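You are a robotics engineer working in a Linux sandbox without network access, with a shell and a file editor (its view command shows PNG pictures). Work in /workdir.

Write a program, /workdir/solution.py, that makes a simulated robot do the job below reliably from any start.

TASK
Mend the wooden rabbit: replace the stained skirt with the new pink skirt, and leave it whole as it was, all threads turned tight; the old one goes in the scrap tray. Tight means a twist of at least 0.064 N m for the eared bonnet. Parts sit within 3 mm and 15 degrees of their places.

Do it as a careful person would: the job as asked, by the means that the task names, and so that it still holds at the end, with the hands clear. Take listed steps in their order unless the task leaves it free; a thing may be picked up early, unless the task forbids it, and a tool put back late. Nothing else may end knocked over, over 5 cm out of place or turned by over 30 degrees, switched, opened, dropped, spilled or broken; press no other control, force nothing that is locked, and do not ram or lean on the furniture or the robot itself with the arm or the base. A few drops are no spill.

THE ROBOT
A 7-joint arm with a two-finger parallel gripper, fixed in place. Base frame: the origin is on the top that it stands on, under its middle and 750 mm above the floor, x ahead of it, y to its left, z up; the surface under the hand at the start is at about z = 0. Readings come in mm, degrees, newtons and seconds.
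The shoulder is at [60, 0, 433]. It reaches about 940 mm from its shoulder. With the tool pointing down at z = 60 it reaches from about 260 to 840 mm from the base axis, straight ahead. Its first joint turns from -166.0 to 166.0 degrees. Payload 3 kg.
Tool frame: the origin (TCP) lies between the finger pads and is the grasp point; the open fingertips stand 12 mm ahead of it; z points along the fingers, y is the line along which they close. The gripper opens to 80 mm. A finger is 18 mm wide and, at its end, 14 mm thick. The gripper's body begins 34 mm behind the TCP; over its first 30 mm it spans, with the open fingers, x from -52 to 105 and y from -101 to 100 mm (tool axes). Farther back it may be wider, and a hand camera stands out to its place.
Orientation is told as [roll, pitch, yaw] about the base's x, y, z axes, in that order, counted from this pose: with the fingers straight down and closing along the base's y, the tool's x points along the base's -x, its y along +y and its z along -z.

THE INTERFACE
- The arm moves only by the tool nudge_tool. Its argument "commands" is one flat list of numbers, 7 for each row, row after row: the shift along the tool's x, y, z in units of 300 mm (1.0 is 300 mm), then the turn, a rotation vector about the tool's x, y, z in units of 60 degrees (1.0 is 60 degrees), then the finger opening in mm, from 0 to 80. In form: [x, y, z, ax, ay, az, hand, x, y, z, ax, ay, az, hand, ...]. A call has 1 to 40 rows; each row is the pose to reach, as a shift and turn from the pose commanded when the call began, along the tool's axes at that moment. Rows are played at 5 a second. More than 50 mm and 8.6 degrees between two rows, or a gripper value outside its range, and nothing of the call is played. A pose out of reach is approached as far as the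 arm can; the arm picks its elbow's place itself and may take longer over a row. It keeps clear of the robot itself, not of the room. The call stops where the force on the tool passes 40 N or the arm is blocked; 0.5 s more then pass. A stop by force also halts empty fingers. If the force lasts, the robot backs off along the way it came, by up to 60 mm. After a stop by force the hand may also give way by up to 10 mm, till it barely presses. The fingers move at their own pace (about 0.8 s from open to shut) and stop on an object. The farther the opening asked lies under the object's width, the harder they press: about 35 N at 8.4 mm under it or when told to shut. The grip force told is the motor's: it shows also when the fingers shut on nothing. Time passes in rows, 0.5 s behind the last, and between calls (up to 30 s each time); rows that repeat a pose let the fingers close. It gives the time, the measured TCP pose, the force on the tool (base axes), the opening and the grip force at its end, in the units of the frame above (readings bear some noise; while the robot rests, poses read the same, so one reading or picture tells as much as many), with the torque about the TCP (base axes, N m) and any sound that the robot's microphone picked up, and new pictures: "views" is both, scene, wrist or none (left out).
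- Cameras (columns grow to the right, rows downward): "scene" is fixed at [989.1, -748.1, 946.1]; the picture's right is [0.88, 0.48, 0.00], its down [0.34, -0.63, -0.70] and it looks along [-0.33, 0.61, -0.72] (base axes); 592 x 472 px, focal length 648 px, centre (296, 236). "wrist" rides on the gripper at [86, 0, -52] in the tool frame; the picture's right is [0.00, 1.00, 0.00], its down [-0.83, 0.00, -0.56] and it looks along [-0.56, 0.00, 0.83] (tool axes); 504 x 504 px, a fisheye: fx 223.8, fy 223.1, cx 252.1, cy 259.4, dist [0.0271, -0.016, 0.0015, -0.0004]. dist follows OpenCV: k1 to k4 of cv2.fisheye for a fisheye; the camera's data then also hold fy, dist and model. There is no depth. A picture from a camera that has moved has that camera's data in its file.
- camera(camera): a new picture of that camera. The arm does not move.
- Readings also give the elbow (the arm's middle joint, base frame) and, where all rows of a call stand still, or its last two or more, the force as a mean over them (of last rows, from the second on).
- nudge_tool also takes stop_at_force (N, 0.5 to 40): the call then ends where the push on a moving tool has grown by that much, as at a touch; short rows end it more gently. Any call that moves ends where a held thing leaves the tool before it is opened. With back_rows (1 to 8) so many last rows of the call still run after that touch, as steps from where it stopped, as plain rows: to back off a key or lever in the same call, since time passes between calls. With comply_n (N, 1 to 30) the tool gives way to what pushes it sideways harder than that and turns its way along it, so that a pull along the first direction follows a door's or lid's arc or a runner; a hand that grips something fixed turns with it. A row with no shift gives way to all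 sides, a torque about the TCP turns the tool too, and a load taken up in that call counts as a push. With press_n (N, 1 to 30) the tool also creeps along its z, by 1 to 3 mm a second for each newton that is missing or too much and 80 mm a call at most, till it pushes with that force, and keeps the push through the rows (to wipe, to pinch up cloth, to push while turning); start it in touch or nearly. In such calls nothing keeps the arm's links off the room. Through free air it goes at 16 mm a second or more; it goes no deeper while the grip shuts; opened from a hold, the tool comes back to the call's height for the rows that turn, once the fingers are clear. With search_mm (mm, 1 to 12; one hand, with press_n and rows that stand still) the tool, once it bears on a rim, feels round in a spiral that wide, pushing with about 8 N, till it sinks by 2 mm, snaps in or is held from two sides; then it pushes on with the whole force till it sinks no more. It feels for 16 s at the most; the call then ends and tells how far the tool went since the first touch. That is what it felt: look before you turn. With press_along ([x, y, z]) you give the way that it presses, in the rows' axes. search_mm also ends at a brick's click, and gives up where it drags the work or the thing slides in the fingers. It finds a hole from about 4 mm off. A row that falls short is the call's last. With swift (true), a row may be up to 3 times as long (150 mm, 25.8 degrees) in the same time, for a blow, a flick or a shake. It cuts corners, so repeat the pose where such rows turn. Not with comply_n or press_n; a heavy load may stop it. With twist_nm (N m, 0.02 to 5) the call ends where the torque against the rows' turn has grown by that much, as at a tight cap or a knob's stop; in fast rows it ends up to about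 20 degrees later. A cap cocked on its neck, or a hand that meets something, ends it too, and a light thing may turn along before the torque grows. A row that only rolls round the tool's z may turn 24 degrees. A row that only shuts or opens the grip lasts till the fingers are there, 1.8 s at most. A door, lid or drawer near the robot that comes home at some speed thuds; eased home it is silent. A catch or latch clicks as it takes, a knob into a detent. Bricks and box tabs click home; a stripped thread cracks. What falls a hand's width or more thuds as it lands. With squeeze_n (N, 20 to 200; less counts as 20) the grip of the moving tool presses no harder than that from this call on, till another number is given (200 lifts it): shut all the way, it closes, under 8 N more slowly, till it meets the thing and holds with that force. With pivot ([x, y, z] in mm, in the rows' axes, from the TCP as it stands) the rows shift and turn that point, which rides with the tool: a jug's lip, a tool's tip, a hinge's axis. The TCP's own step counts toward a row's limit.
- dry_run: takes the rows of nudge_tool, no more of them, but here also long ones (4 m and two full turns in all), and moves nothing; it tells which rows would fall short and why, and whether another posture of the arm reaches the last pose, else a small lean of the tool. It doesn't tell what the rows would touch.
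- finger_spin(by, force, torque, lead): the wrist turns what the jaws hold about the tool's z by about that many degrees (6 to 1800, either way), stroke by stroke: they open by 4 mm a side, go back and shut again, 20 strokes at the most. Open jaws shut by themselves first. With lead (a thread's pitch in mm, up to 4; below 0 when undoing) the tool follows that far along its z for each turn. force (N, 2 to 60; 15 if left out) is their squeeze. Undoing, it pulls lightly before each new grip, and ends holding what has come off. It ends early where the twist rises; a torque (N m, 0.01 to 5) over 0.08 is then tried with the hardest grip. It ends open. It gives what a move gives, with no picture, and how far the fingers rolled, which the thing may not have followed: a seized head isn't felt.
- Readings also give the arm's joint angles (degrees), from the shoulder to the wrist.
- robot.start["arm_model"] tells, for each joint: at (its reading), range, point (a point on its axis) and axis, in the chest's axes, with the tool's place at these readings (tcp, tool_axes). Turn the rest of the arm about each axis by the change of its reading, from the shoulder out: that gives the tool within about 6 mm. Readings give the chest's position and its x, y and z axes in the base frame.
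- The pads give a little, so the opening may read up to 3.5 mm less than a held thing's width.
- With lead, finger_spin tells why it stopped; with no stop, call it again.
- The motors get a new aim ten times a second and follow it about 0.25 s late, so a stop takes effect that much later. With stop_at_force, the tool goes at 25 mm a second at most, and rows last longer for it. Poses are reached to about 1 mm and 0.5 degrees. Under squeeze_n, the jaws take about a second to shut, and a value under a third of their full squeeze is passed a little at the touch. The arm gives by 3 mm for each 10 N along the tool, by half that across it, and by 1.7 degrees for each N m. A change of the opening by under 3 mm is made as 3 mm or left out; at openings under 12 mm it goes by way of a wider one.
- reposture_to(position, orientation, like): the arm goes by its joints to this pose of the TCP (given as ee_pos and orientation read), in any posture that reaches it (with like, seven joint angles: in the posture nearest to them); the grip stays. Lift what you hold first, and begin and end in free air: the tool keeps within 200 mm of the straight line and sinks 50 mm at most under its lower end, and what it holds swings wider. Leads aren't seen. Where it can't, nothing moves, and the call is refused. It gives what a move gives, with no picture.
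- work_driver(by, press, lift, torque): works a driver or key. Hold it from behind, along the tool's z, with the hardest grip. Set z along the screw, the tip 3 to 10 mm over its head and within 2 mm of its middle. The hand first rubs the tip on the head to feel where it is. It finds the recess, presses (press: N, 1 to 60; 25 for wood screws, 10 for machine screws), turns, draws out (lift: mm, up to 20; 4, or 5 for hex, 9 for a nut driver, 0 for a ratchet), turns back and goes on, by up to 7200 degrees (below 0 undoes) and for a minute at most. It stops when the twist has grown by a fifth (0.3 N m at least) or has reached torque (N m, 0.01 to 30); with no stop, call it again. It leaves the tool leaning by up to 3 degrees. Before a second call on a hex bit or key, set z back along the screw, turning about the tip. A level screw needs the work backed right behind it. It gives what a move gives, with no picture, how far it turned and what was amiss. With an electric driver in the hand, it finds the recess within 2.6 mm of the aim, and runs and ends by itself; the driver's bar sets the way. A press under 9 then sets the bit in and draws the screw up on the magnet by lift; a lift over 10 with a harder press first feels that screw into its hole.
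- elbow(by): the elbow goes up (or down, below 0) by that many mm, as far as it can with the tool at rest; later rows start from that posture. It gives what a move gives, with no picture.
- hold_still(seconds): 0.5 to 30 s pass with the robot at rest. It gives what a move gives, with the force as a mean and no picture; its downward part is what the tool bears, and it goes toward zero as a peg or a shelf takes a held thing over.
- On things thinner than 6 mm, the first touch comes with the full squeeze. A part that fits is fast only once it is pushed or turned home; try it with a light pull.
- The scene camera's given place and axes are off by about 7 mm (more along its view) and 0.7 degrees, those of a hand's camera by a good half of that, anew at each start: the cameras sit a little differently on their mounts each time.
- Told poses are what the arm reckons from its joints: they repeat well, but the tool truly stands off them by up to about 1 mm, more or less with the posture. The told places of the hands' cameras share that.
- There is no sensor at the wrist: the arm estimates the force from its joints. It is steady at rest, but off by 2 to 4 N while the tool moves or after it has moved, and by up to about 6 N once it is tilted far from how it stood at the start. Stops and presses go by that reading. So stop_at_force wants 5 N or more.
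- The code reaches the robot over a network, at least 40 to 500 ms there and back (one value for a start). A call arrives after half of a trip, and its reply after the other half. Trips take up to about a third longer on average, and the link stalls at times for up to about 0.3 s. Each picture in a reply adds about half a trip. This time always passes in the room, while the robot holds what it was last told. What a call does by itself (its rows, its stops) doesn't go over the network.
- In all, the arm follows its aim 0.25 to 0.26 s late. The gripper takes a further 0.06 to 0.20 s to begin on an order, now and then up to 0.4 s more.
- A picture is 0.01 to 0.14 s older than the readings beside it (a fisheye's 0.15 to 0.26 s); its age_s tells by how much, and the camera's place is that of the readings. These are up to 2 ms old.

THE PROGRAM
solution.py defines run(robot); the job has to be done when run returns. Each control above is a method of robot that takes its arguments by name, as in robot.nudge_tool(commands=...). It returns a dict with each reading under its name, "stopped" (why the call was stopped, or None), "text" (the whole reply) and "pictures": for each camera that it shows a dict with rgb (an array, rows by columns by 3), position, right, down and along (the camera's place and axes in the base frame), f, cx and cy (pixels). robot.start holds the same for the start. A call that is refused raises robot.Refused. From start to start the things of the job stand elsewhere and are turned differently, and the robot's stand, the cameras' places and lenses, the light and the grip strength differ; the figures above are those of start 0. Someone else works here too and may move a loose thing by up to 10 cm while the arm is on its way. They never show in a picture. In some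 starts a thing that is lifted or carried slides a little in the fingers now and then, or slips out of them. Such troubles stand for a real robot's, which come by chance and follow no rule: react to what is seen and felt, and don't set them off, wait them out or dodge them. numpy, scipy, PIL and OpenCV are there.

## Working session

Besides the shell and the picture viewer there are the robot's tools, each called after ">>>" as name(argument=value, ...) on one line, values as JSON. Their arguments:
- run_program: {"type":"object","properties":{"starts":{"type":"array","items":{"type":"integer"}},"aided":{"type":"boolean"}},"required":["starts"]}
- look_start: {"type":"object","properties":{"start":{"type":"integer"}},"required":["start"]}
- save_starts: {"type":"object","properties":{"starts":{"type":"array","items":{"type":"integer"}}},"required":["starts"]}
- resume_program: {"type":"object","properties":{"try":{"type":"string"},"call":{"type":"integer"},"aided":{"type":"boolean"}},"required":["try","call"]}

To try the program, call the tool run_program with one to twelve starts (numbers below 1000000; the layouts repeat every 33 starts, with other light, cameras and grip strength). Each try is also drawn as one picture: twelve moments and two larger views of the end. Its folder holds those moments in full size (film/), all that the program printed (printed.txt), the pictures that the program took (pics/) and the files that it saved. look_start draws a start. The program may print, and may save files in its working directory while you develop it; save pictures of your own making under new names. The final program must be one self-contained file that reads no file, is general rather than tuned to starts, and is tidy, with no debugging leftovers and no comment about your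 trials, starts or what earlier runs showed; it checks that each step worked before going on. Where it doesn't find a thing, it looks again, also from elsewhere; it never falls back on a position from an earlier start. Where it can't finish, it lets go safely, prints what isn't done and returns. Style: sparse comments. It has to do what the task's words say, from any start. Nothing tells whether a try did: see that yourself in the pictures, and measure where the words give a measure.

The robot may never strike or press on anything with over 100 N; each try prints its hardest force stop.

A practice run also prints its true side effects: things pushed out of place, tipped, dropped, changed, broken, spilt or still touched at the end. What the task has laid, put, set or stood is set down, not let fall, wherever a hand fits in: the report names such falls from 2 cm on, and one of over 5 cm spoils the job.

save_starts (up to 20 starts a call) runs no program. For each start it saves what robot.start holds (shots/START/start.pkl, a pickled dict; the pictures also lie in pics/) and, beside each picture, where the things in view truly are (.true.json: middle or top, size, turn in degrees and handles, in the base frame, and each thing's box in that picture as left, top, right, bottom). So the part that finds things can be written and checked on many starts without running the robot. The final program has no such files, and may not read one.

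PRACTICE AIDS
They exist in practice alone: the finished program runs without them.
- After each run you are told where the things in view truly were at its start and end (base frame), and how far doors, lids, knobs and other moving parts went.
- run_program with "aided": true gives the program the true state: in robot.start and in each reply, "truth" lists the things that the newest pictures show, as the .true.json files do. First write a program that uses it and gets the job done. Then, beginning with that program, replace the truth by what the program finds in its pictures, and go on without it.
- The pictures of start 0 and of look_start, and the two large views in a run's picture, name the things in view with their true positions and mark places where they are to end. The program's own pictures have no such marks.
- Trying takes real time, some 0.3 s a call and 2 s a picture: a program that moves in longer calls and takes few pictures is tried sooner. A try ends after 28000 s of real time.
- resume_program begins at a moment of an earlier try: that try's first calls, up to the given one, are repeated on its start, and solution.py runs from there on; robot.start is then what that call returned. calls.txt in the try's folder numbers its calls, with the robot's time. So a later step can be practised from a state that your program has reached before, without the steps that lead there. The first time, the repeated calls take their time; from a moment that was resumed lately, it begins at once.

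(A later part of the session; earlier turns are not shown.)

```bash
cd /workdir; ls; ls src dev runs; wc -l src/*.py; cat src/00_head.py src/10_kin.py src/12_shapes.py
```

```text
dev
pics
runs
shots
solution.py
src
start0
view
dev:
base0.py
c1.py
c2.py
c3.py
c4.py
c5.py
collect.py
collect2.py
collect3.py
dv.py
e1.py
e10.py
e2.py
e3.py
e4.py
e5.py
e6.py
e7.py
e8.py
e9.py
lib.py
m1.py
m2.py
shape.py
sol.py
summ.py
vz.py

runs:
003_start0
004_start0
005_start0
006_start0
007_start0
008_start0
009_start0
010_start0
011_start0
012_start0
013_start12
013_start30
014_start0
015_start0
016_start0
016_start30

src:
00_head.py
10_kin.py
12_shapes.py
15_view.py
17_fit.py
20_arm.py
30_room.py
40_plan.py
   54 src/00_head.py
   97 src/10_kin.py
   96 src/12_shapes.py
   83 src/15_view.py
  180 src/17_fit.py
   77 src/20_arm.py
   37 src/30_room.py
   78 src/40_plan.py
  702 total
"""Mend the wooden rabbit: take it apart, swap the stained skirt for the pink one, rebuild it."""
import copy
from dataclasses import dataclass, replace

import cv2
import numpy as np
from scipy import ndimage, optimize
from scipy.spatial.transform import Rotation

UP = np.array([0.0, 0.0, 1.0])
DOWN = np.diag([-1.0, 1.0, -1.0])
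CAMERA = np.array([86.0, 0, -52])
CAMERA_AXES = np.array([[0, 1, 0], [-0.828, 0, -0.561], [-0.561, 0, 0.828]])


class Trouble(Exception):
    """A step that did not work out."""


def unit(v):
    return v / np.maximum(np.linalg.norm(v, axis=-1, keepdims=True), 1e-9)


def wrap(angle, period=360):
    return (angle + period / 2) % period - period / 2


def ray(heading):
    h = np.radians(heading)
    return np.stack([np.cos(h), np.sin(h), 0 * h], -1)


def bearing(v):
    return np.degrees(np.arctan2(v[1], v[0]))


def at(p, z):
    return np.array([p[0], p[1], z], float)


def turn(rotvec):
    return Rotation.from_rotvec(rotvec, degrees=True).as_matrix()


def rotvec(R):
    return Rotation.from_matrix(R).as_rotvec(degrees=True)


def aim(heading, dip):
    """Tool axes for fingers that point along a heading, dip degrees below level, camera on top."""
    u, d = ray(heading), np.radians(dip)
    z = u * np.cos(d) - UP * np.sin(d)
    x = u * np.sin(d) + UP * np.cos(d)
    return np.stack([x, np.cross(z, x), z], -1)


# ---------------------------------------------------------------- the arm's shape and reach

# Spheres (joints before it, x, y, z, radius) with the arm straight up, from the shoulder.
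LINK_SPHERES = np.array([
    (0, -30, 0, -270, 95), (0, 0, 0, -170, 70), (1, 0, -30, -80, 65), (1, 0, -65, 0, 65),
    (2, 0, 65, 0, 65), (2, 0, 25, 90, 65), (2, 0, 0, 170, 62), (3, 20, 15, 240, 62),
    (3, 82, 55, 316, 58), (4, 82, -55, 316, 58), (4, 20, -15, 390, 60), (5, 0, 0, 470, 60),
    (5, 0, 40, 530, 50), (5, 0, 75, 590, 38), (5, 0, 80, 640, 42), (5, 0, 80, 700, 52),
    (6, 0, 0, 700, 54), (6, -45, 0, 700, 52), (6, -88, 0, 660, 50), (6, -88, 0, 715, 50),
    (7, -88, 0, 775, 47)], float)
PALM_SPHERES = np.array(
    [(0, y, z, 24) for y in np.linspace(-82, 82, 7) for z in (-54, -82)]
    + [(-41, 0, -57, 17), (-41, 0, -76, 17), (93, 0, -63, 21), (60, 0, -82, 12),
       (-14, -66, -116, 24), (14, -66, -116, 24)], float)


def hand_spheres(opening):
    half = opening / 2
    fingers = [(0, s * (half + y), z, r) for s in (-1, 1) for y, z, r in ((7, 3, 11), (9, -11, 12), (15, -25, 13))]
    return np.vstack([PALM_SPHERES, fingers])


class Kinematics:
    """Works on many postures at once; angles in degrees."""

    def __init__(self, start):
        model = start["arm_model"]
        axes, origin = np.array(start["chest axes"]).T, np.array(start["chest position"])
        self.limits = np.array(model["range"])
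        self.points = np.array(model["point"]) @ axes.T + origin
        self.axes = unit(np.array(model["axis"]) @ axes.T)
        self.tcp, self.tool = axes @ model["tcp"] + origin, axes @ np.array(model["tool_axes"]).T
        tcp, tool, points, axes = self.forward(-np.array([model["at"]]))
        self.tcp, self.tool, self.points, self.axes = tcp[0], tool[0], points[0], axes[0]
        self.shoulder = self.points[1]

    def frames(self, q):
        R, t = [np.tile(np.eye(3), (len(q), 1, 1))], [np.zeros((len(q), 3))]
        for axis, point, angle in zip(self.axes, self.points, np.radians(q).T):
            K = np.cross(np.eye(3), axis)
            Q = np.eye(3) + np.sin(angle)[:, None, None] * K + (1 - np.cos(angle))[:, None, None] * (K @ K)
            R.append(R[-1] @ Q)
            t.append(t[-1] + (R[-2] - R[-1]) @ point)
        return np.stack(R, 1), np.stack(t, 1)

    def forward(self, q):
        R, t = self.frames(q)
        points = np.einsum("njab,jb->nja", R[:, :7], self.points) + t[:, :7]
        axes = np.einsum("njab,jb->nja", R[:, :7], self.axes)
        return R[:, 7] @ self.tcp + t[:, 7], R[:, 7] @ self.tool, points, axes

    def margin(self, q):
        return np.minimum(q - self.limits[:, 0], self.limits[:, 1] - q).min(-1)

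    def inverse(self, p, R, q, steps=12, settle=0):
        """Postures near q that reach the poses; the first `settle` steps also leave the joint limits."""
        q = np.array(q, float)
        low, high = self.limits.T
        for i in range(settle + steps + 1):
            tcp, tool, points, axes = self.forward(q)
            miss = np.hstack([(p - tcp) / 300, np.radians(rotvec(R @ tool.transpose(0, 2, 1)))])
            if i == settle + steps:
                return q, np.linalg.norm(miss, axis=1) < 0.004
            J = np.concatenate([np.cross(axes, tcp[:, None] - points) / 300, axes], 2)
            Jt = J.transpose(0, 2, 1)
            away = np.zeros_like(q)
            if i < settle:
                away = 0.6 * (np.exp((low - q) / 18) - np.exp((q - high) / 18))
                away[:, 2] -= q[:, 2] / 900
            rest = miss[..., None] - Jt @ away[..., None]
            step = (J @ np.linalg.solve(Jt @ J + 5e-4 * np.eye(6), rest))[..., 0] + away
            step *= np.minimum(1, 0.4 / np.maximum(np.abs(step).max(1, keepdims=True), 1e-9))
            q = np.clip(q + np.degrees(step), low, high)

    def seeds(self, p):
        """A few first guesses for each place: elbow above, and swung to either side."""
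        shapes = np.array([(0, 30, 0, 120, 0, 45, 0), (-25, 50, 15, 110, 90, 70, 25), (25, 50, -15, 110, -90, 70, -25),
                           (-60, 50, 50, 150, 60, 100, -60), (60, 50, -50, 150, -60, 100, -30),
                           (0, 30, 0, 120, 0, 45, -150)], float)
        q = np.tile(shapes, (len(p), 1, 1))
        q[..., 0] += bearing((p - self.shoulder).T)[:, None]
        return np.clip(q, *self.limits.T)

    def spheres(self, q, opening):
        R, t = self.frames(q)
        link = LINK_SPHERES[:, 0].astype(int)
        hand = hand_spheres(opening)
        links = np.einsum("nsab,sb->nsa", R[:, link], LINK_SPHERES[:, 1:4] + self.shoulder) + t[:, link]
        hands = (hand[:, :3] @ self.tool.T + self.tcp) @ R[:, 7].transpose(0, 2, 1) + t[:, 7, None]
        return np.concatenate([links, hands], 1), np.r_[LINK_SPHERES[:, 4], hand[:, 3]]

    @staticmethod
    def self_gap(centres, radii):
        gaps = np.linalg.norm(centres[:, :7, None] - centres[:, None, 13:], axis=-1)
        return (gaps - radii[:7, None] - radii[13:]).min((1, 2))


# ---------------------------------------------------------------- the things of the job

TABLE, GREEN, GREY, WHITE, PINK, BLUE, YELLOW, STAINED, BEIGE, SLATE, PURPLE, DARK, STEEL = range(13)
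# Logarithms of red to green, of blue to green, and of the brightness to the table's.
TONES = {TABLE: (0.26, -0.37, 0), GREEN: (-0.39, -0.44, -0.45), GREY: (0.05, -0.04, 0), WHITE: (0.02, -0.05, 0.4),
         PINK: (0.39, 0.1, 0), BLUE: (-0.42, 0.3, -0.1), YELLOW: (0.1, -0.44, 0), STAINED: (0.19, -0.06, -0.2),
         BEIGE: (0.07, -0.16, 0), SLATE: (-0.06, 0.03, -0.1)}


def drum(colour, low, high, foot, top=None):
    flare = 0 if top is None else top - foot
    return colour, low * UP, np.diag([1.0, 1, high - low]), (foot ** 2, 2 * foot * flare, flare ** 2), (0, 1)


def blob(colour, centre, radii, spin=(0, 0, 0), span=(-1, 1)):
    return colour, np.array(centre, float), turn(spin) * radii, (1, 0, -1), span


def pair(colour, centre, radii, spin=(0, 0, 0)):
    return [blob(colour, np.multiply(centre, (1, s, 1)), radii, np.multiply(spin, (s, 1, s))) for s in (1, -1)]


def slat(centre, radii, spin):
    return SLATE, np.array(centre, float), turn(spin) * radii, (1, 0, 0), (-1, 1)


def bore(height):
    return drum(DARK, -0.05, height + 0.05, 3.4)


def skirt(cloth, band):
    return [drum(cloth, 0, 14, 28), drum(cloth, 14, 38.3, 28, 20.1), drum(band, 38.3, 50, 17.4), bore(50)]


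# Solids in each thing's own axes: x to its front, z up from the middle of its foot.
SHAPES = {
    "stand": [drum(GREEN, 0, 9.2, 52), drum(GREY, 9, 22, 18.6), *pair(GREY, (25.5, 11.8, 16.8), (18.2, 8.4, 5)),
              drum(STEEL, 22, 169.3, 3), drum(STEEL, 169.3, 171, 3, 2.2)],
    "stained skirt": skirt(STAINED, BEIGE),
    "pink skirt": skirt(PINK, WHITE),
    "bodice": [drum(BLUE, 0, 26.8, 16, 17.8), drum(BLUE, 26.8, 38, 17.8, 12.6), bore(38),
               *pair(BLUE, (0, 19.6, 28.2), (6.6, 5.9, 7)),
               *pair(GREY, (6, 21.2, 20.2), (4.8, 4.3, 13.5), (0, -31, 0)),
               *pair(GREY, (16.8, 14.9, 11.6), (10.4, 5.3, 3.5), (0, 0, -36))],
    "collar": [drum(WHITE, 0, 10, 21.2), bore(10)],
    "head": [blob(GREY, (0, 0, 20.7), (22.7, 22.7, 22.7), span=(-0.912, 0.85)), bore(40),
             blob(WHITE, (17.9, 0, 15.6), (12.5, 11.8, 9.2)), blob(PINK, (29.3, 0, 15), (2.3, 3, 2.5)),
             *pair(DARK, (18.4, 9.4, 27.7), (2.6, 2.6, 2.6))],
    "bonnet": [drum(YELLOW, 0, 3.1, 27), drum(PURPLE, 3.1, 7.9, 15.6), drum(YELLOW, 7.9, 17.4, 14.8),
               drum(YELLOW, 17.4, 21.5, 14.8, 11.9), *pair(GREY, (0, 9.4, 42), (3.6, 6.9, 24.7), (-9, 0, 0)),
               *pair(PINK, (2.1, 9.7, 43.7), (2, 4.3, 18), (-9, 0, 0))],
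    "tray": [slat((0, 0, 2), (2, 47, 56), (0, 90, 0)),
             *(slat((0, y, 11), (11.5, 2.5, 55), (0, 90, 0)) for y in (-45.5, 45.5)),
             *(slat((x, 0, 11), (2.5, 11.5, 45), (90, 0, 0)) for x in (-55.5, 55.5))],
}
SIZES = {"stand": (52, 171), "stained skirt": (28, 50), "pink skirt": (28, 50), "bodice": (29, 38),
         "collar": (22, 10), "head": (31, 40), "bonnet": (27, 66), "tray": (73, 22)}
MOUNT_PLAY = np.array([4, 4, 4, 0.5, 0.5, 0.5])


class Thing:
    def __init__(self, name, p, facing=0):
        self.name, self.shape = name, SHAPES[name]
        self.radius, self.height = SIZES[name]
        self.colour = self.shape[0][0]
        self.reach = np.hypot(self.radius, self.height / 2) + 1
        self.p, self.R = np.array(p, float), turn(facing * UP)

    @property
    def middle(self):
        return self.p + self.R[:, 2] * self.height / 2

    @property
    def facing(self):
        return bearing(self.R[:, 0])

    def cage(self):
        ring = ray(np.arange(0, 360, 30)) * self.radius
        return np.vstack([ring, ring + self.height * UP]) @ self.R.T + self.p

    def distance(self, points):
        x, y, z = np.moveaxis((points - self.p) @ self.R, -1, 0)
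        if self.name == "tray":
            return np.hypot(np.abs(np.maximum(np.abs(x) - 55.5, np.abs(y) - 45.5)), np.maximum(z - 20.5, 0)) - 1.5
        bulk = [(52, 10), (42, 22), (3, 171)] if self.name == "stand" else [(self.radius, self.height)]
        return np.min([np.hypot(np.maximum(np.hypot(x, y) - radius, 0), np.maximum(np.maximum(z - height, -z), 0))
                       for radius, height in bulk], 0)

    def shift(self, by, spin=np.eye(3), pivot=0):
        self.p, self.R = spin @ (self.p - pivot) + pivot + by, spin @ self.R
        return self

    def copy(self):
        return copy.copy(self)
```

```bash
cd /workdir; cat src/15_view.py src/17_fit.py
```

```text
# ---------------------------------------------------------------- pictures

def colour_cast(picture):
    """The tint of the bright, nearly grey pixels."""
    pixels = cv2.resize(picture["rgb"], None, fx=0.25, fy=0.25, interpolation=cv2.INTER_AREA).reshape(-1, 3)
    pixels = pixels[(pixels.max(1) < 245) & (pixels.min(1) > 20)].astype(float)
    tints, tint = np.log(pixels / pixels[:, 1:2]), np.zeros(3)
    for width in (0.2, 0.15, 0.1, 0.07, 0.05):
        weights = np.exp(-((tints - tint) ** 2).sum(1) / width ** 2 / 2) * pixels[:, 1] ** 3
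        tint = weights @ tints / weights.sum()
    return np.exp(tint)


class View:
    """A picture with its camera. A mount corrects the camera's place and turn, in its own axes."""

    def __init__(self, picture, cast, mount=np.zeros(6), opening=80):
        self.picture, self.opening, self.dist = picture, opening, picture.get("dist")
        self.centre = np.array([picture["cx"], picture["cy"]])
        self.focal = np.array([picture["f"], picture.get("fy", picture["f"])])
        self.rgb = (picture["rgb"] / cast).astype(np.float32)
        red, green, blue = np.moveaxis(cv2.GaussianBlur(self.rgb, (0, 0), 0.7) + 8, -1, 0)
        self.tone = np.log(np.dstack([red / green, blue / green, (red + green + blue) / 3]))
        wood = np.linalg.norm(self.tone[..., :2] - TONES[TABLE][:2], axis=-1) < 0.08
        light = np.median(self.tone[wood, 2]) if wood.sum() > 2000 else np.log(115)
        self.tone[..., 2] -= light
        self.contrast = self.rgb @ np.float32([[0.8, 0.5, 0.25], [-0.8, 0.5, 0.25], [0, -1, 0.25]]) * float(115 / np.exp(light))
        self.likenesses = {}
        self.remount(mount)

    def remount(self, mount):
        axes = Rotation.from_matrix([self.picture[key] for key in ("right", "down", "along")]).as_matrix()
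        self.origin, self.axes = self.picture["position"] + mount[:3] @ axes, turn(mount[3:]) @ axes
        self.open = np.ones(self.rgb.shape[:2], np.float32)
        if self.dist is not None:
            pixels = np.dstack(np.indices(self.open.shape)[::-1])
            x, y, z = np.moveaxis(self.rays(pixels) @ axes.T @ CAMERA_AXES, -1, 0)
            lens = CAMERA + mount[:3] @ CAMERA_AXES
            depth = (8 - lens[0]) / np.minimum(x, -1e-3)
            ahead, aside = lens[2] + z * depth, np.abs(lens[1] + y * depth) - self.opening / 2
            finger = (ahead < 16) & (aside > -7) & (aside < 20 - np.minimum(ahead, 0))
            self.open *= ~finger & (ahead > -27) & (np.linalg.norm(pixels - self.centre, axis=-1) < 243)

    def stretch(self, angle):
        return np.polyval([*self.dist[::-1], 1], angle ** 2)

    def project(self, points, mount=None):
        d = (points - self.origin) @ self.axes.T
        if mount is not None:
            d = (d - mount[:3]) @ turn(mount[3:]).T
        if self.dist is None:
            return d[..., :2] / np.maximum(d[..., 2:], 1e-3) * self.focal + self.centre
        side = np.hypot(d[..., :1], d[..., 1:2]) + 1e-9
        angle = np.minimum(np.arctan2(side, d[..., 2:]), 1.5)
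        return d[..., :2] * (angle * self.stretch(angle) / side) * self.focal + self.centre

    def rays(self, pixels):
        xy = (pixels - self.centre) / self.focal
        if self.dist is None:
            return unit(np.concatenate([xy, np.ones_like(xy[..., :1])], -1)) @ self.axes
        bent = angle = np.linalg.norm(xy, axis=-1, keepdims=True)
        for _ in range(3):
            angle = bent / self.stretch(angle)
        return np.concatenate([unit(xy) * np.sin(angle), np.cos(angle)], -1) @ self.axes

    def likeness(self, colour):
        if colour not in self.likenesses:
            spread = 0.045 + 0.13 * np.abs(TONES[colour][:2]), 0.35
            off = (self.tone - np.float32(TONES[colour])) / np.hstack(spread).astype(np.float32)
            self.likenesses[colour] = np.exp(-(off ** 2).sum(-1) / 2)
        return self.likenesses[colour]

    def sample(self, image, points):
        """The image's values at the points, and whether the points are in sight."""
        pixels = self.project(points)
        seen = lookup(self.open, pixels)
        return lookup(image, pixels), seen > 0.99


def lookup(image, pixels, method=cv2.INTER_LINEAR):
    return cv2.remap(image, pixels.astype(np.float32), None, method)


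# ---------------------------------------------------------------- matching shapes to pictures

def hit(solid, origin, rays):
    """How far each ray goes to a solid x² + y² <= a + bz + cz², low <= z <= high."""
    _, centre, axes, (a, b, c), (low, high) = solid
    inverse = np.linalg.inv(axes)
    (ox, oy, oz), (dx, dy, dz) = inverse @ (origin - centre), inverse @ rays.T
    A, B = dx * dx + dy * dy - c * dz * dz, ox * dx + oy * dy - (c * oz + b / 2) * dz
    C = ox * ox + oy * oy - a - b * oz - c * oz * oz
    with np.errstate(invalid="ignore", divide="ignore"):
        side, cap = (-B - np.sqrt(B * B - A * C)) / A, (np.where(dz < 0, high, low) - oz) / dz
        z = oz + side * dz
        depth = np.where((A * cap + 2 * B) * cap + C <= 0, cap, np.where((z >= low) & (z <= high), side, np.inf))
    return np.where(depth > 0, depth, np.inf)


class Sketch:
    """How the things should look in a view; `others` only hide them."""

    def __init__(self, view, things, others=(), size=170):
        corners = view.project(np.vstack([thing.cage() for thing in things]))
        low, high = np.maximum(corners.min(0) - 5, 0), np.minimum(corners.max(0) + 5, view.rgb.shape[1::-1])
        high = np.maximum(high, low + 5)
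        self.step = np.sqrt(np.prod(high - low)) / size
        self.pixels = np.stack(np.meshgrid(*(np.arange(a, b, self.step) for a, b in zip(low, high))), -1)
        self.view, self.rays, self.middle = view, view.rays(self.pixels), things[0].middle
        self.depth = np.full(self.rays.shape[:2], np.inf)
        self.colour, self.owner, self.solid = np.full((3, *self.depth.shape), -1)
        for i, thing in enumerate([*things, *others]):
            sight = thing.middle - view.origin
            near = self.rays @ sight > np.sqrt(max(sight @ sight - thing.reach ** 2, 0))
            if near.any():
                origin, rays = (view.origin - thing.p) @ thing.R, self.rays[near] @ thing.R
                depths = np.array([hit(solid, origin, rays) for solid in thing.shape])
                front = depths.min(0) < self.depth[near]
                near[near] = front
                self.depth[near], self.owner[near] = depths.min(0)[front], i
                self.solid[near] = depths.argmin(0)[front]
                self.colour[near] = np.array([solid[0] for solid in thing.shape])[depths.argmin(0)[front]]
        self.open = lookup(view.open, self.pixels) > 0.99
        self.mine = (self.owner >= 0) & (self.owner < len(things))

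    def patches(self):
        """Sample points for each colour of the things, and for the table round them."""
        reach = np.linalg.norm(self.middle - self.view.origin) / self.view.focal[0] * self.step
        rim = (self.owner < 0) & (ndimage.distance_transform_edt(~self.mine) * reach < 9)
        depth = np.where(rim, self.view.origin[2] / np.maximum(-self.rays[..., 2], 0.1), self.depth)
        for colour in TONES:
            patch = rim if colour == TABLE else self.mine & (self.colour == colour)
            if patch.sum() > 4:
                points = self.view.origin + self.rays[patch] * depth[patch][:, None]
                yield colour, np.sqrt(len(points)), points[::len(points) // 70 + 1]

    def outline(self):
        """Points where a colour ends: their places, outward normals in the picture, and owners."""
        found, cross = [], cv2.getStructuringElement(cv2.MORPH_CROSS, (3, 3))
        for colour in np.unique(self.colour[self.mine]):
            patch = (self.colour == colour) & self.mine
            beside = cv2.erode(np.where(self.colour == colour, 1e6, np.minimum(self.depth, 1e5)), cross)
            edge = patch & (beside < 1e6) & (beside > self.depth - 1.5) & self.open
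            slope = np.gradient(cv2.GaussianBlur(patch.astype(np.float32), (0, 0), 1.5))
            normal = -unit(np.stack(slope[::-1], -1)[edge])
            pixels = self.pixels[edge] + normal * np.abs(normal).max(1, keepdims=True) * self.step / 2
            places = self.view.origin + self.view.rays(pixels) * self.depth[edge][:, None]
            found.append((places, normal, self.owner[edge]))
        return [np.concatenate(column) for column in zip(*found)] or [np.zeros((0, 3)), np.zeros((0, 2)), np.zeros(0, int)]


def nearest_edges(view, pixels, normals, window):
    """For each pixel, how far along its normal the picture has an edge, and how clear that is."""
    steps = np.arange(-window - 1, window + 1.01, 0.5)
    lines = pixels[:, None] + steps[:, None] * normals[:, None]
    profile = sum(lookup(view.contrast, lines + s * normals[:, None, ::-1] * (1, -1), cv2.INTER_CUBIC) for s in (-1, 0, 1)) / 3
    slope = np.linalg.norm(profile[:, 2:] - profile[:, :-2], axis=-1)
    before, middle, after = slope[:, :-2], slope[:, 1:-1], slope[:, 2:]
    peaks = middle * (middle >= before) * (middle > after)
    best = np.arange(len(pixels)), (peaks * np.exp(-(steps[2:-2] / window) ** 2)).argmax(1)
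    fine = (after[best] - before[best]) / np.maximum(4 * (2 * middle[best] - before[best] - after[best]), 1e-6)
    return steps[2:-2][best[1]] + np.clip(fine, -0.25, 0.25), np.clip(peaks[best] / 12 - 0.2, 0, 1)


def fit(views, groups, play, others=(), mount=None, windows=(5, 3, 2)):
    """Moves each group of things, as one body, until its outline lies on the edges in the views.

    `play` is how freely a group may shift and turn. A given camera mount is corrected along with them.
    Tells for each group which share of its outline was found."""
    things = [thing for group in groups for thing in group]
    member = np.repeat(np.arange(len(groups)), [len(group) for group in groups])
    spread = np.r_[np.tile(play, len(groups)), MOUNT_PLAY * (mount is not None)].reshape(-1, 6)
    free, total = spread > 0, np.zeros_like(spread)
    for window in windows:
        pivots = np.array([group[0].middle for group in groups])
        marks = []
        for view in views:
            for i, group in enumerate(groups):
                places, normals, _ = Sketch(view, group, [*others, *(t for t, k in zip(things, member) if k != i)]).outline()
                if len(places):
                    pixels = view.project(places)
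                    offsets, weights = nearest_edges(view, pixels, normals, window)
                    marks.append((view, i, places - pivots[i], normals, (pixels * normals).sum(1) + offsets, weights))
        if not marks:
            return np.zeros(len(groups))

        def misses(x):
            change = np.zeros_like(spread)
            change[free] = x * spread[free]
            return change, [
                (view.project(arms @ turn(change[i, 3:]).T + pivots[i] + change[i, :3], change[-1]) * normals).sum(1) - goal
                for view, i, arms, normals, goal, _ in marks]

        weights = np.concatenate([mark[-1] for mark in marks])
        x = np.zeros(free.sum())
        errors = np.concatenate(misses(x)[1])
        J = np.stack([np.concatenate(misses(0.01 * e)[1]) - errors for e in np.eye(len(x))], 1) / 0.01
        for scale in np.array([1, 0.5, 0.25, 0.2, 0.2]) * window:
            Jw = J.T * weights / (1 + ((errors + J @ x) / scale) ** 2) ** 2 / 4
            x = -np.linalg.solve(Jw @ J + np.eye(len(x)), Jw @ errors + total[free])
        total[free] += x
        change, errors = misses(x)
        for thing, i in zip(things, member):
            thing.shift(change[i, :3], turn(change[i, 3:]), pivots[i])
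        if mount is not None:
            mount += change[-1]
            for view in views:
                view.remount(mount)
    hits = [[(np.abs(e) < 1) & (mark[-1] > 0.2) for e, mark in zip(errors, marks) if mark[1] == i] for i in range(len(groups))]
    return np.array([np.concatenate(h).mean() if h else 0 for h in hits])


def resemblance(views, group, others=(), shifts=np.zeros((1, 3)), rim=True):
    """How well the colours in the views agree with the group, for each shift of it; 0 to 1."""
    score, seen, full = np.zeros(len(shifts)), np.zeros(len(shifts)), 1e-6
    for view in views:
        patches = [patch for patch in Sketch(view, group, others, size=55).patches() if rim or patch[0] != TABLE]
        for colour, weight, points in patches:
            values, visible = view.sample(view.likeness(colour), points + shifts[:, None])
            weight = weight / sum(patch[1] for patch in patches)
            score += weight * (values * visible).mean(1)
            seen += weight * visible.mean(1)
            full += weight
    return score / np.maximum(seen, 0.5 * min(full, 1) + 1e-6)


def square(half, step):
    side = np.arange(-half, half + step / 2, step)
    return np.stack(np.meshgrid(side, side, [0.0], indexing="ij"), -1)[:, :, 0]


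def sightings(views, thing, centre, reach, count):
    """The places where the table shows most of the thing's main colour."""
    grid = square(reach, 5) + at(centre, min(thing.height / 3, 15) if thing.name != "stand" else 5)
    values, seen = np.moveaxis([view.sample(view.likeness(thing.colour), grid) for view in views], 1, 0)
    share = (values * seen).sum(0) / np.maximum(seen.sum(0), 0.6 * len(views))
    share = ndimage.gaussian_filter(share, thing.radius / 12) - 0.5 * ndimage.gaussian_filter(share, thing.radius / 4)
    peaks = (share == ndimage.maximum_filter(share, 9)) & (share > 0.02)
    return [at(p, thing.p[2]) for p in grid[peaks][np.argsort(-share[peaks])[:count]]]


def search(views, group, centre, reach, others=(), count=6):
    """Moves an upright group to where it is most like the views; tells how like."""
    lead = group[0]

    def trial(p, spin, half, step):
        moved = [thing.copy().shift(at(p - lead.p, 0), turn(spin * UP), lead.p) for thing in group]
        shifts = square(half, step).reshape(-1, 3)
        scores = resemblance(views, moved, others, shifts)
        return scores.max(), tuple(moved[0].p + shifts[scores.argmax()]), spin

    spins = np.arange(0, 360, 20) if lead.name in ("stand", "bodice", "head", "bonnet", "tray") else [0]
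    rough = (0, 45, 90, 135) if lead.name == "tray" else (0,)
    trials = [trial(p, spin, 24, 4) for p in sightings(views, lead, centre, reach, count) for spin in rough]
    if not trials:
        return 0
    score, p, spin = max(trial(np.array(max(trials)[1]), spin, 6, 2) for spin in spins)
    by, pivot = at(p - lead.p, 0), lead.p
    for thing in group:
        thing.shift(by, turn(spin * UP), pivot)
    return score
```

```bash
cd /workdir; cat src/20_arm.py src/30_room.py src/40_plan.py dev/collect3.py; cat dev/lib.py dev/dv.py
```

```text
# ---------------------------------------------------------------- moving the arm

class Slip(Trouble):
    """The held part has left the fingers."""


class Arm:
    """Keeps the commanded pose (p, R) apart from the measured one (tcp, tool)."""

    def __init__(self, robot):
        self.robot, self.kin = robot, Kinematics(robot.start)
        self.opening, self.mount = 80, np.zeros(6)
        self.cast = colour_cast(robot.start["pictures"]["wrist"])
        self.read(robot.start)
        self.sync()

    def read(self, reply):
        self.reply, self.width = reply, reply["width"]
        self.q, self.tcp = np.array(reply["joint angles"]), np.array(reply["ee_pos"], float)
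        self.tool = Rotation.from_euler("xyz", reply["orientation"], degrees=True).as_matrix() @ DOWN
        self.force = np.array(reply.get("mean force", reply["force"]))

    def sync(self):
        self.p, self.R = self.tcp, self.tool

    def rows(self, poses):
        rows = [[*self.R.T @ (p - self.p) / 300, *rotvec(self.R.T @ R) / 60, self.opening] for p, R in poses]
        return np.ravel(rows).tolist()

    def follow(self, poses, **options):
        """Plays the poses; tells whether a touch ended them."""
        for i in range(0, len(poses), 40):
            chunk = poses[i:i + 40]
            self.read(self.robot.nudge_tool(commands=self.rows(chunk), **options))
            stopped = self.reply["stopped"]
            if not stopped and "out of reach" not in self.reply["text"]:
                self.p, self.R = chunk[-1]
                continue
            self.sync()
            if stopped and "left the tool" in stopped:
                raise Slip("the part slipped out of the fingers")
            if stopped and "stop_at_force" in options:
                return True
            raise Trouble(stopped or "a pose was out of reach")
        return False

    def line(self, p, R, step, angle, pivot=np.zeros(3)):
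        """Poses up to (p, R) along which the pivot, given in the tool's axes, moves straight."""
        begin, spin = self.p + self.R @ pivot, rotvec(R @ self.R.T)
        shift = p + R @ pivot - begin
        count = int(np.ceil(max(np.linalg.norm(shift) / step, np.linalg.norm(spin) / angle, 1)))
        turns = [turn(spin * i / count) @ self.R for i in range(1, count + 1)]
        return [(begin + shift * i / count - Q @ pivot, Q) for i, Q in enumerate(turns, 1)]

    def move(self, p, R=None, step=30, **options):
        return self.follow(self.line(p, self.R if R is None else R, step, 7), **options)

    def feel(self, p, step=5, force=6):
        return self.move(p, step=step, stop_at_force=force)

    def fingers(self, opening, squeeze=200):
        self.opening = opening
        self.follow([(self.p, self.R)], squeeze_n=squeeze)

    def reposture(self, q):
        p, R = (value[0] for value in self.kin.forward(q[None])[:2])
        orientation = Rotation.from_matrix(R @ DOWN).as_euler("xyz", degrees=True)
        self.read(self.robot.reposture_to(position=p.tolist(), orientation=orientation.tolist(), like=q.tolist()))
        self.sync()
        if self.reply["stopped"]:
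            raise (Slip if "left the tool" in self.reply["stopped"] else Trouble)(self.reply["stopped"])

    def look(self):
        self.read(self.robot.hold_still(seconds=0.5))
        return View(self.robot.camera(camera="wrist")["pictures"]["wrist"], self.cast, self.mount, self.width)


# ---------------------------------------------------------------- what stands about

CELL, CLUTTER = 5, 285
PLINTH, MAST = (np.array([-205, -140]), np.array([140, 210]), 100), (np.array([-185, 165]), 45)


class Room:
    """A height map round the rabbit. What it does not cover counts as tall clutter."""

    def __init__(self, centre, lens):
        self.grid, self.lens = square(500, CELL) + at(centre, 0), lens
        self.bare = np.zeros(self.grid.shape[:2], bool)
        self.set_heights(np.full(self.bare.shape, CLUTTER))

    def set_heights(self, heights):
        low, high, top = PLINTH
        heights[((self.grid[..., :2] > low) & (self.grid[..., :2] < high)).all(-1)] = top
        heights[[0, -1]] = heights[:, [0, -1]] = CLUTTER
        self.heights, self.levels = heights, np.arange(15, CLUTTER + 1, 10)
        self.spaces = np.dstack([cv2.distanceTransform(np.uint8(heights <= level - 5), cv2.DIST_L2, 5) * CELL
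                                 for level in self.levels])

    def cells(self, points):
        index = np.rint((points[..., :2] - self.grid[0, 0, :2]) / CELL).astype(int)
        return tuple(np.moveaxis(np.clip(index, 0, len(self.grid) - 1), -1, 0))

    def gaps(self, centres, radii, things):
        """How far each sphere stays from everything but the table itself."""
        z = centres[..., 2:].astype(np.float32)
        gap = np.sqrt((self.spaces[self.cells(centres)] ** 2 + np.maximum(z - self.levels, 0, dtype=np.float32) ** 2).min(-1))
        gap = np.minimum(gap, np.linalg.norm(centres - self.lens, axis=-1) - 70)
        gap = np.minimum(gap, np.linalg.norm(centres[..., :2] - MAST[0], axis=-1) - MAST[1])
        for thing in things:
            gap = np.minimum(gap, thing.distance(centres))
        return gap - radii


# ---------------------------------------------------------------- choosing postures

@dataclass
class Way:
    """Poses for the hand to follow from free air, with the arm's postures along them."""
    choice: object
    p: np.ndarray
    R: np.ndarray
    q: np.ndarray
    cost: float


class Planner:
    def __init__(self, arm, room):
        self.arm, self.kin, self.room = arm, arm.kin, room

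    def clearance(self, q, things, opening=80):
        centres, radii = self.kin.spheres(q, opening)
        gaps = self.room.gaps(centres[:, 4:], radii[4:], things)
        links = len(LINK_SPHERES)
        arm = np.minimum(gaps[:, :links - 4], centres[:, 4:links, 2] - radii[4:links]) - 5
        return np.min([arm.min(1), gaps[:, links - 4:].min(1), self.kin.self_gap(centres, radii) - 8], 0)

    def ways(self, options, things, opening=80, limit=60):
        """Ranks options (choice, cost, places, tool axes) by room and reach; drops what can't be done."""
        choices, costs, p, R = zip(*options)
        costs, p, R, hand = np.array(costs, float), np.array(p), np.array(R), hand_spheres(opening)
        gaps = self.room.gaps(p[:, :, None] + hand[:, :3] @ R.swapaxes(-1, -2), hand[:, 3], things).min((1, 2))
        picks = np.argsort(costs + tightness(gaps))[:min(limit, (gaps > 2).sum())]
        if not len(picks):
            return []
        count, mid = p.shape[1], p.shape[1] // 2
        seeds = np.concatenate([self.kin.seeds(p[picks, mid]), np.tile(self.arm.q, (len(picks), 1, 1))], 1)
        picks = np.repeat(picks, seeds.shape[1])
        q = np.zeros((len(picks), count, 7))
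        q[:, mid], good = self.kin.inverse(p[picks, mid], R[picks, mid], seeds.reshape(-1, 7), settle=22)
        for i in [*range(mid + 1, count), *range(mid - 1, -1, -1)]:
            picks, q = picks[good], q[good]
            if not len(picks):
                return []
            q[:, i], good = self.kin.inverse(p[picks, i], R[picks, i], q[:, i - np.sign(i - mid)], steps=6)
        picks, q = picks[good], q[good]
        gaps = self.clearance(q.reshape(-1, 7), things, opening).reshape(-1, count).min(1)
        margins = self.kin.margin(q).min(1)
        costs = (costs[picks] + tightness(gaps) + 8 * np.exp(-margins / 7) + np.abs(q[:, 0] - self.arm.q).max(1) / 150
                 + np.abs(np.diff(q[..., :6], axis=1)).max(-1, initial=0).sum(1) / 150)
        return [Way(choices[picks[i]], p[picks[i]], R[picks[i]], q[i], costs[i])
                for i in np.argsort(costs) if gaps[i] > 2 and margins[i] > 3]

    def route(self, goal, things, load=0):
        """Postures that lead clear of everything to the goal, or None. A load reaches that far round the TCP."""
        begin = self.arm.q

        def room_on(a, b):
            q = np.linspace(a, b, 14, axis=-2).reshape(-1, 7)
            tcp = self.kin.forward(q)[0]
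            gaps = np.minimum(self.clearance(q, things), self.room.gaps(tcp, load, things)).reshape(-1, 14)
            tcp = tcp.reshape(-1, 14, 3)
            sag = tcp[:, [0, -1], 2].min(1) - tcp[..., 2].min(1)
            swing = np.linalg.norm(tcp - np.linspace(tcp[:, 0], tcp[:, -1], 14, axis=1), axis=-1).max(1)
            return np.min([gaps[:, 1:-1].min(1), 65 - sag, 200 - swing], 0)

        wanted = min(20, self.clearance(np.array([begin, goal]), things).min())
        if room_on(begin, goal)[0] >= wanted:
            return [goal]
        spread = np.linspace(8, 45, 250)[:, None] * np.random.default_rng(0).normal(size=(250, 7))
        vias = np.clip((begin + goal) / 2 + spread, self.kin.limits[:, 0] + 8, self.kin.limits[:, 1] - 8)
        vias = vias[self.clearance(vias, things) > 40]
        vias = vias[np.minimum(room_on(begin, vias), room_on(vias, goal)) >= wanted] if len(vias) else vias
        if not len(vias):
            return None
        return [vias[(np.linalg.norm(vias - begin, axis=1) + np.linalg.norm(vias - goal, axis=1)).argmin()], goal]


def tightness(gap):
    return 8 * np.exp(-np.maximum(gap, 0) / 10)

import pickle,time
def survey(arm, planner, centre):
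    options=[]
    for side in range(0,360,45):
        for reach,height in ((110,430),(240,410),(240,500)):
            for spin,dip in ((0,90),(180,55),(90,60),(270,60)):
                R=aim(side+spin,dip); lens=at(centre,height)+reach*ray(side)
                options.append((lens,0,[lens-R@CAMERA],[R]))
    t=time.process_time()
    ways=planner.ways(options,[],limit=200)
    print(len(ways),'ways',time.process_time()-t)
    taken=[]
    for _ in range(5):
        def worth(way):
            new=min([np.linalg.norm(way.choice-w.choice)/200+np.linalg.norm(rotvec(way.R[0]@w.R[0].T))/90 for w in taken],default=0)
            return new-np.abs(way.q[0]-arm.q).max()/110-np.linalg.norm(way.q[0]-arm.q)/400-6*np.exp(-arm.kin.margin(way.q[0])/7)-way.choice[2]/250
        for way in sorted(ways,key=worth,reverse=True)[:15]:
            route=planner.route(way.q[0],[])
            if route is None: print('no route'); continue
            try:
                for q in route: arm.reposture(q)
            except arm.robot.Refused as e: print('refused',e); continue
            print(len(route),np.round(way.choice-at(centre,0)),arm.reply['time'],arm.q,np.round(np.abs(arm.q-way.q[0]).max()))
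            taken.append(way); yield arm.look(); break
def run(robot):
    arm=Arm(robot)
    pic=robot.start['pictures']['scene']
    rb=[Thing(n,(0,0,z)) for n,z in [('stand',0),('stained skirt',22),('bodice',72),('collar',110),('head',120),('bonnet',161)]]
    print(search([View(pic,colour_cast(pic))],rb,(0,0),950),rb[0].p)
    room=Room(rb[0].p,np.array(pic['position'])); planner=Planner(arm,room)
    shots=[dict(p=arm.tcp,R=arm.tool,q=arm.q,width=arm.width,pictures=robot.start['pictures'])]
    for v in survey(arm,planner,rb[0].p):
        shots.append(dict(p=arm.tcp,R=arm.tool,q=arm.q,width=arm.width,pictures={'wrist':v.picture}))
    pickle.dump(shots,open('shots.pkl','wb'))
import glob,pickle,json,time,sys
_src=''.join(open(f).read() for f in sorted(glob.glob('/workdir/src/*.py')))
open('/workdir/dev/sol.py','w').write(_src)
sys.path.insert(0,'/workdir/dev')
from sol import *
import sol
def start(s): return pickle.load(open(f'/workdir/shots/{s}/start.pkl','rb'))
def true0(s):
    T={}
    for c in ['scene','wrist']:
        for t in json.load(open(f'/workdir/shots/{s}/pics/000_{c}.true.json'))['things']: T.setdefault(t['name'],t)
    return T
import sys; sys.path.insert(0,'/workdir/dev')
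from lib import *
from vz import load,out,tile
np.set_printoptions(precision=2,suppress=True,linewidth=170)
NAMES={'rabbit stand':'stand','pink skirt':'pink skirt','stained skirt':'stained skirt','blue bodice':'bodice','ruff collar':'collar','wooden rabbit head':'head','eared bonnet':'bonnet'}
def tthings(truth):
    T={}
    for t in truth:
        n=NAMES.get(t['name'])
        if n:
            f=t['yaw']-90; off={'bodice':4.0,'head':3.7}.get(n,0)
            T[n]=Thing(n,at(np.array(t['centre'])-off*ray(f),t['foot_top_z'][0]),f); T[n].tilt=t['tilt']
    return T
def rabbit(p,f):
    return [Thing(n,at(p,z),f) for n,z in [('stand',0),('stained skirt',22),('bodice',72),('collar',110),('head',120),('bonnet',161)]]
def overlay(view,things,others=(),px=500,pad=8,edges=False):
    sk=Sketch(view,things,others,size=260); pl,n,o=sk.outline()
    c=view.project(np.vstack([t.cage() for t in things])); lo=c.min(0)-pad; hi=c.max(0)+pad
    lo=np.maximum(lo,0);hi=np.minimum(hi,view.rgb.shape[1::-1]); hi=np.maximum(hi,lo+5)
    k=px/(hi-lo).max()
    im=cv2.warpAffine(np.ascontiguousarray(view.picture['rgb'][:,:,::-1]),np.array([[k,0,-k*lo[0]],[0,k,-k*lo[1]]]),tuple(((hi-lo)*k).astype(int)),flags=cv2.INTER_CUBIC)
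    for u in (view.project(pl)-lo)*k:
        x,y=np.round(u).astype(int)
        if 0<=x<im.shape[1] and 0<=y<im.shape[0]: im[y,x]=(0,255,255) if (x+y)%4<2 else (0,0,255)
    return im
def mview(s,mount=np.zeros(6),cast=None): return View(s['pictures']['wrist'],colour_cast(s['pictures']['wrist']) if cast is None else cast,mount,s['width'])
```

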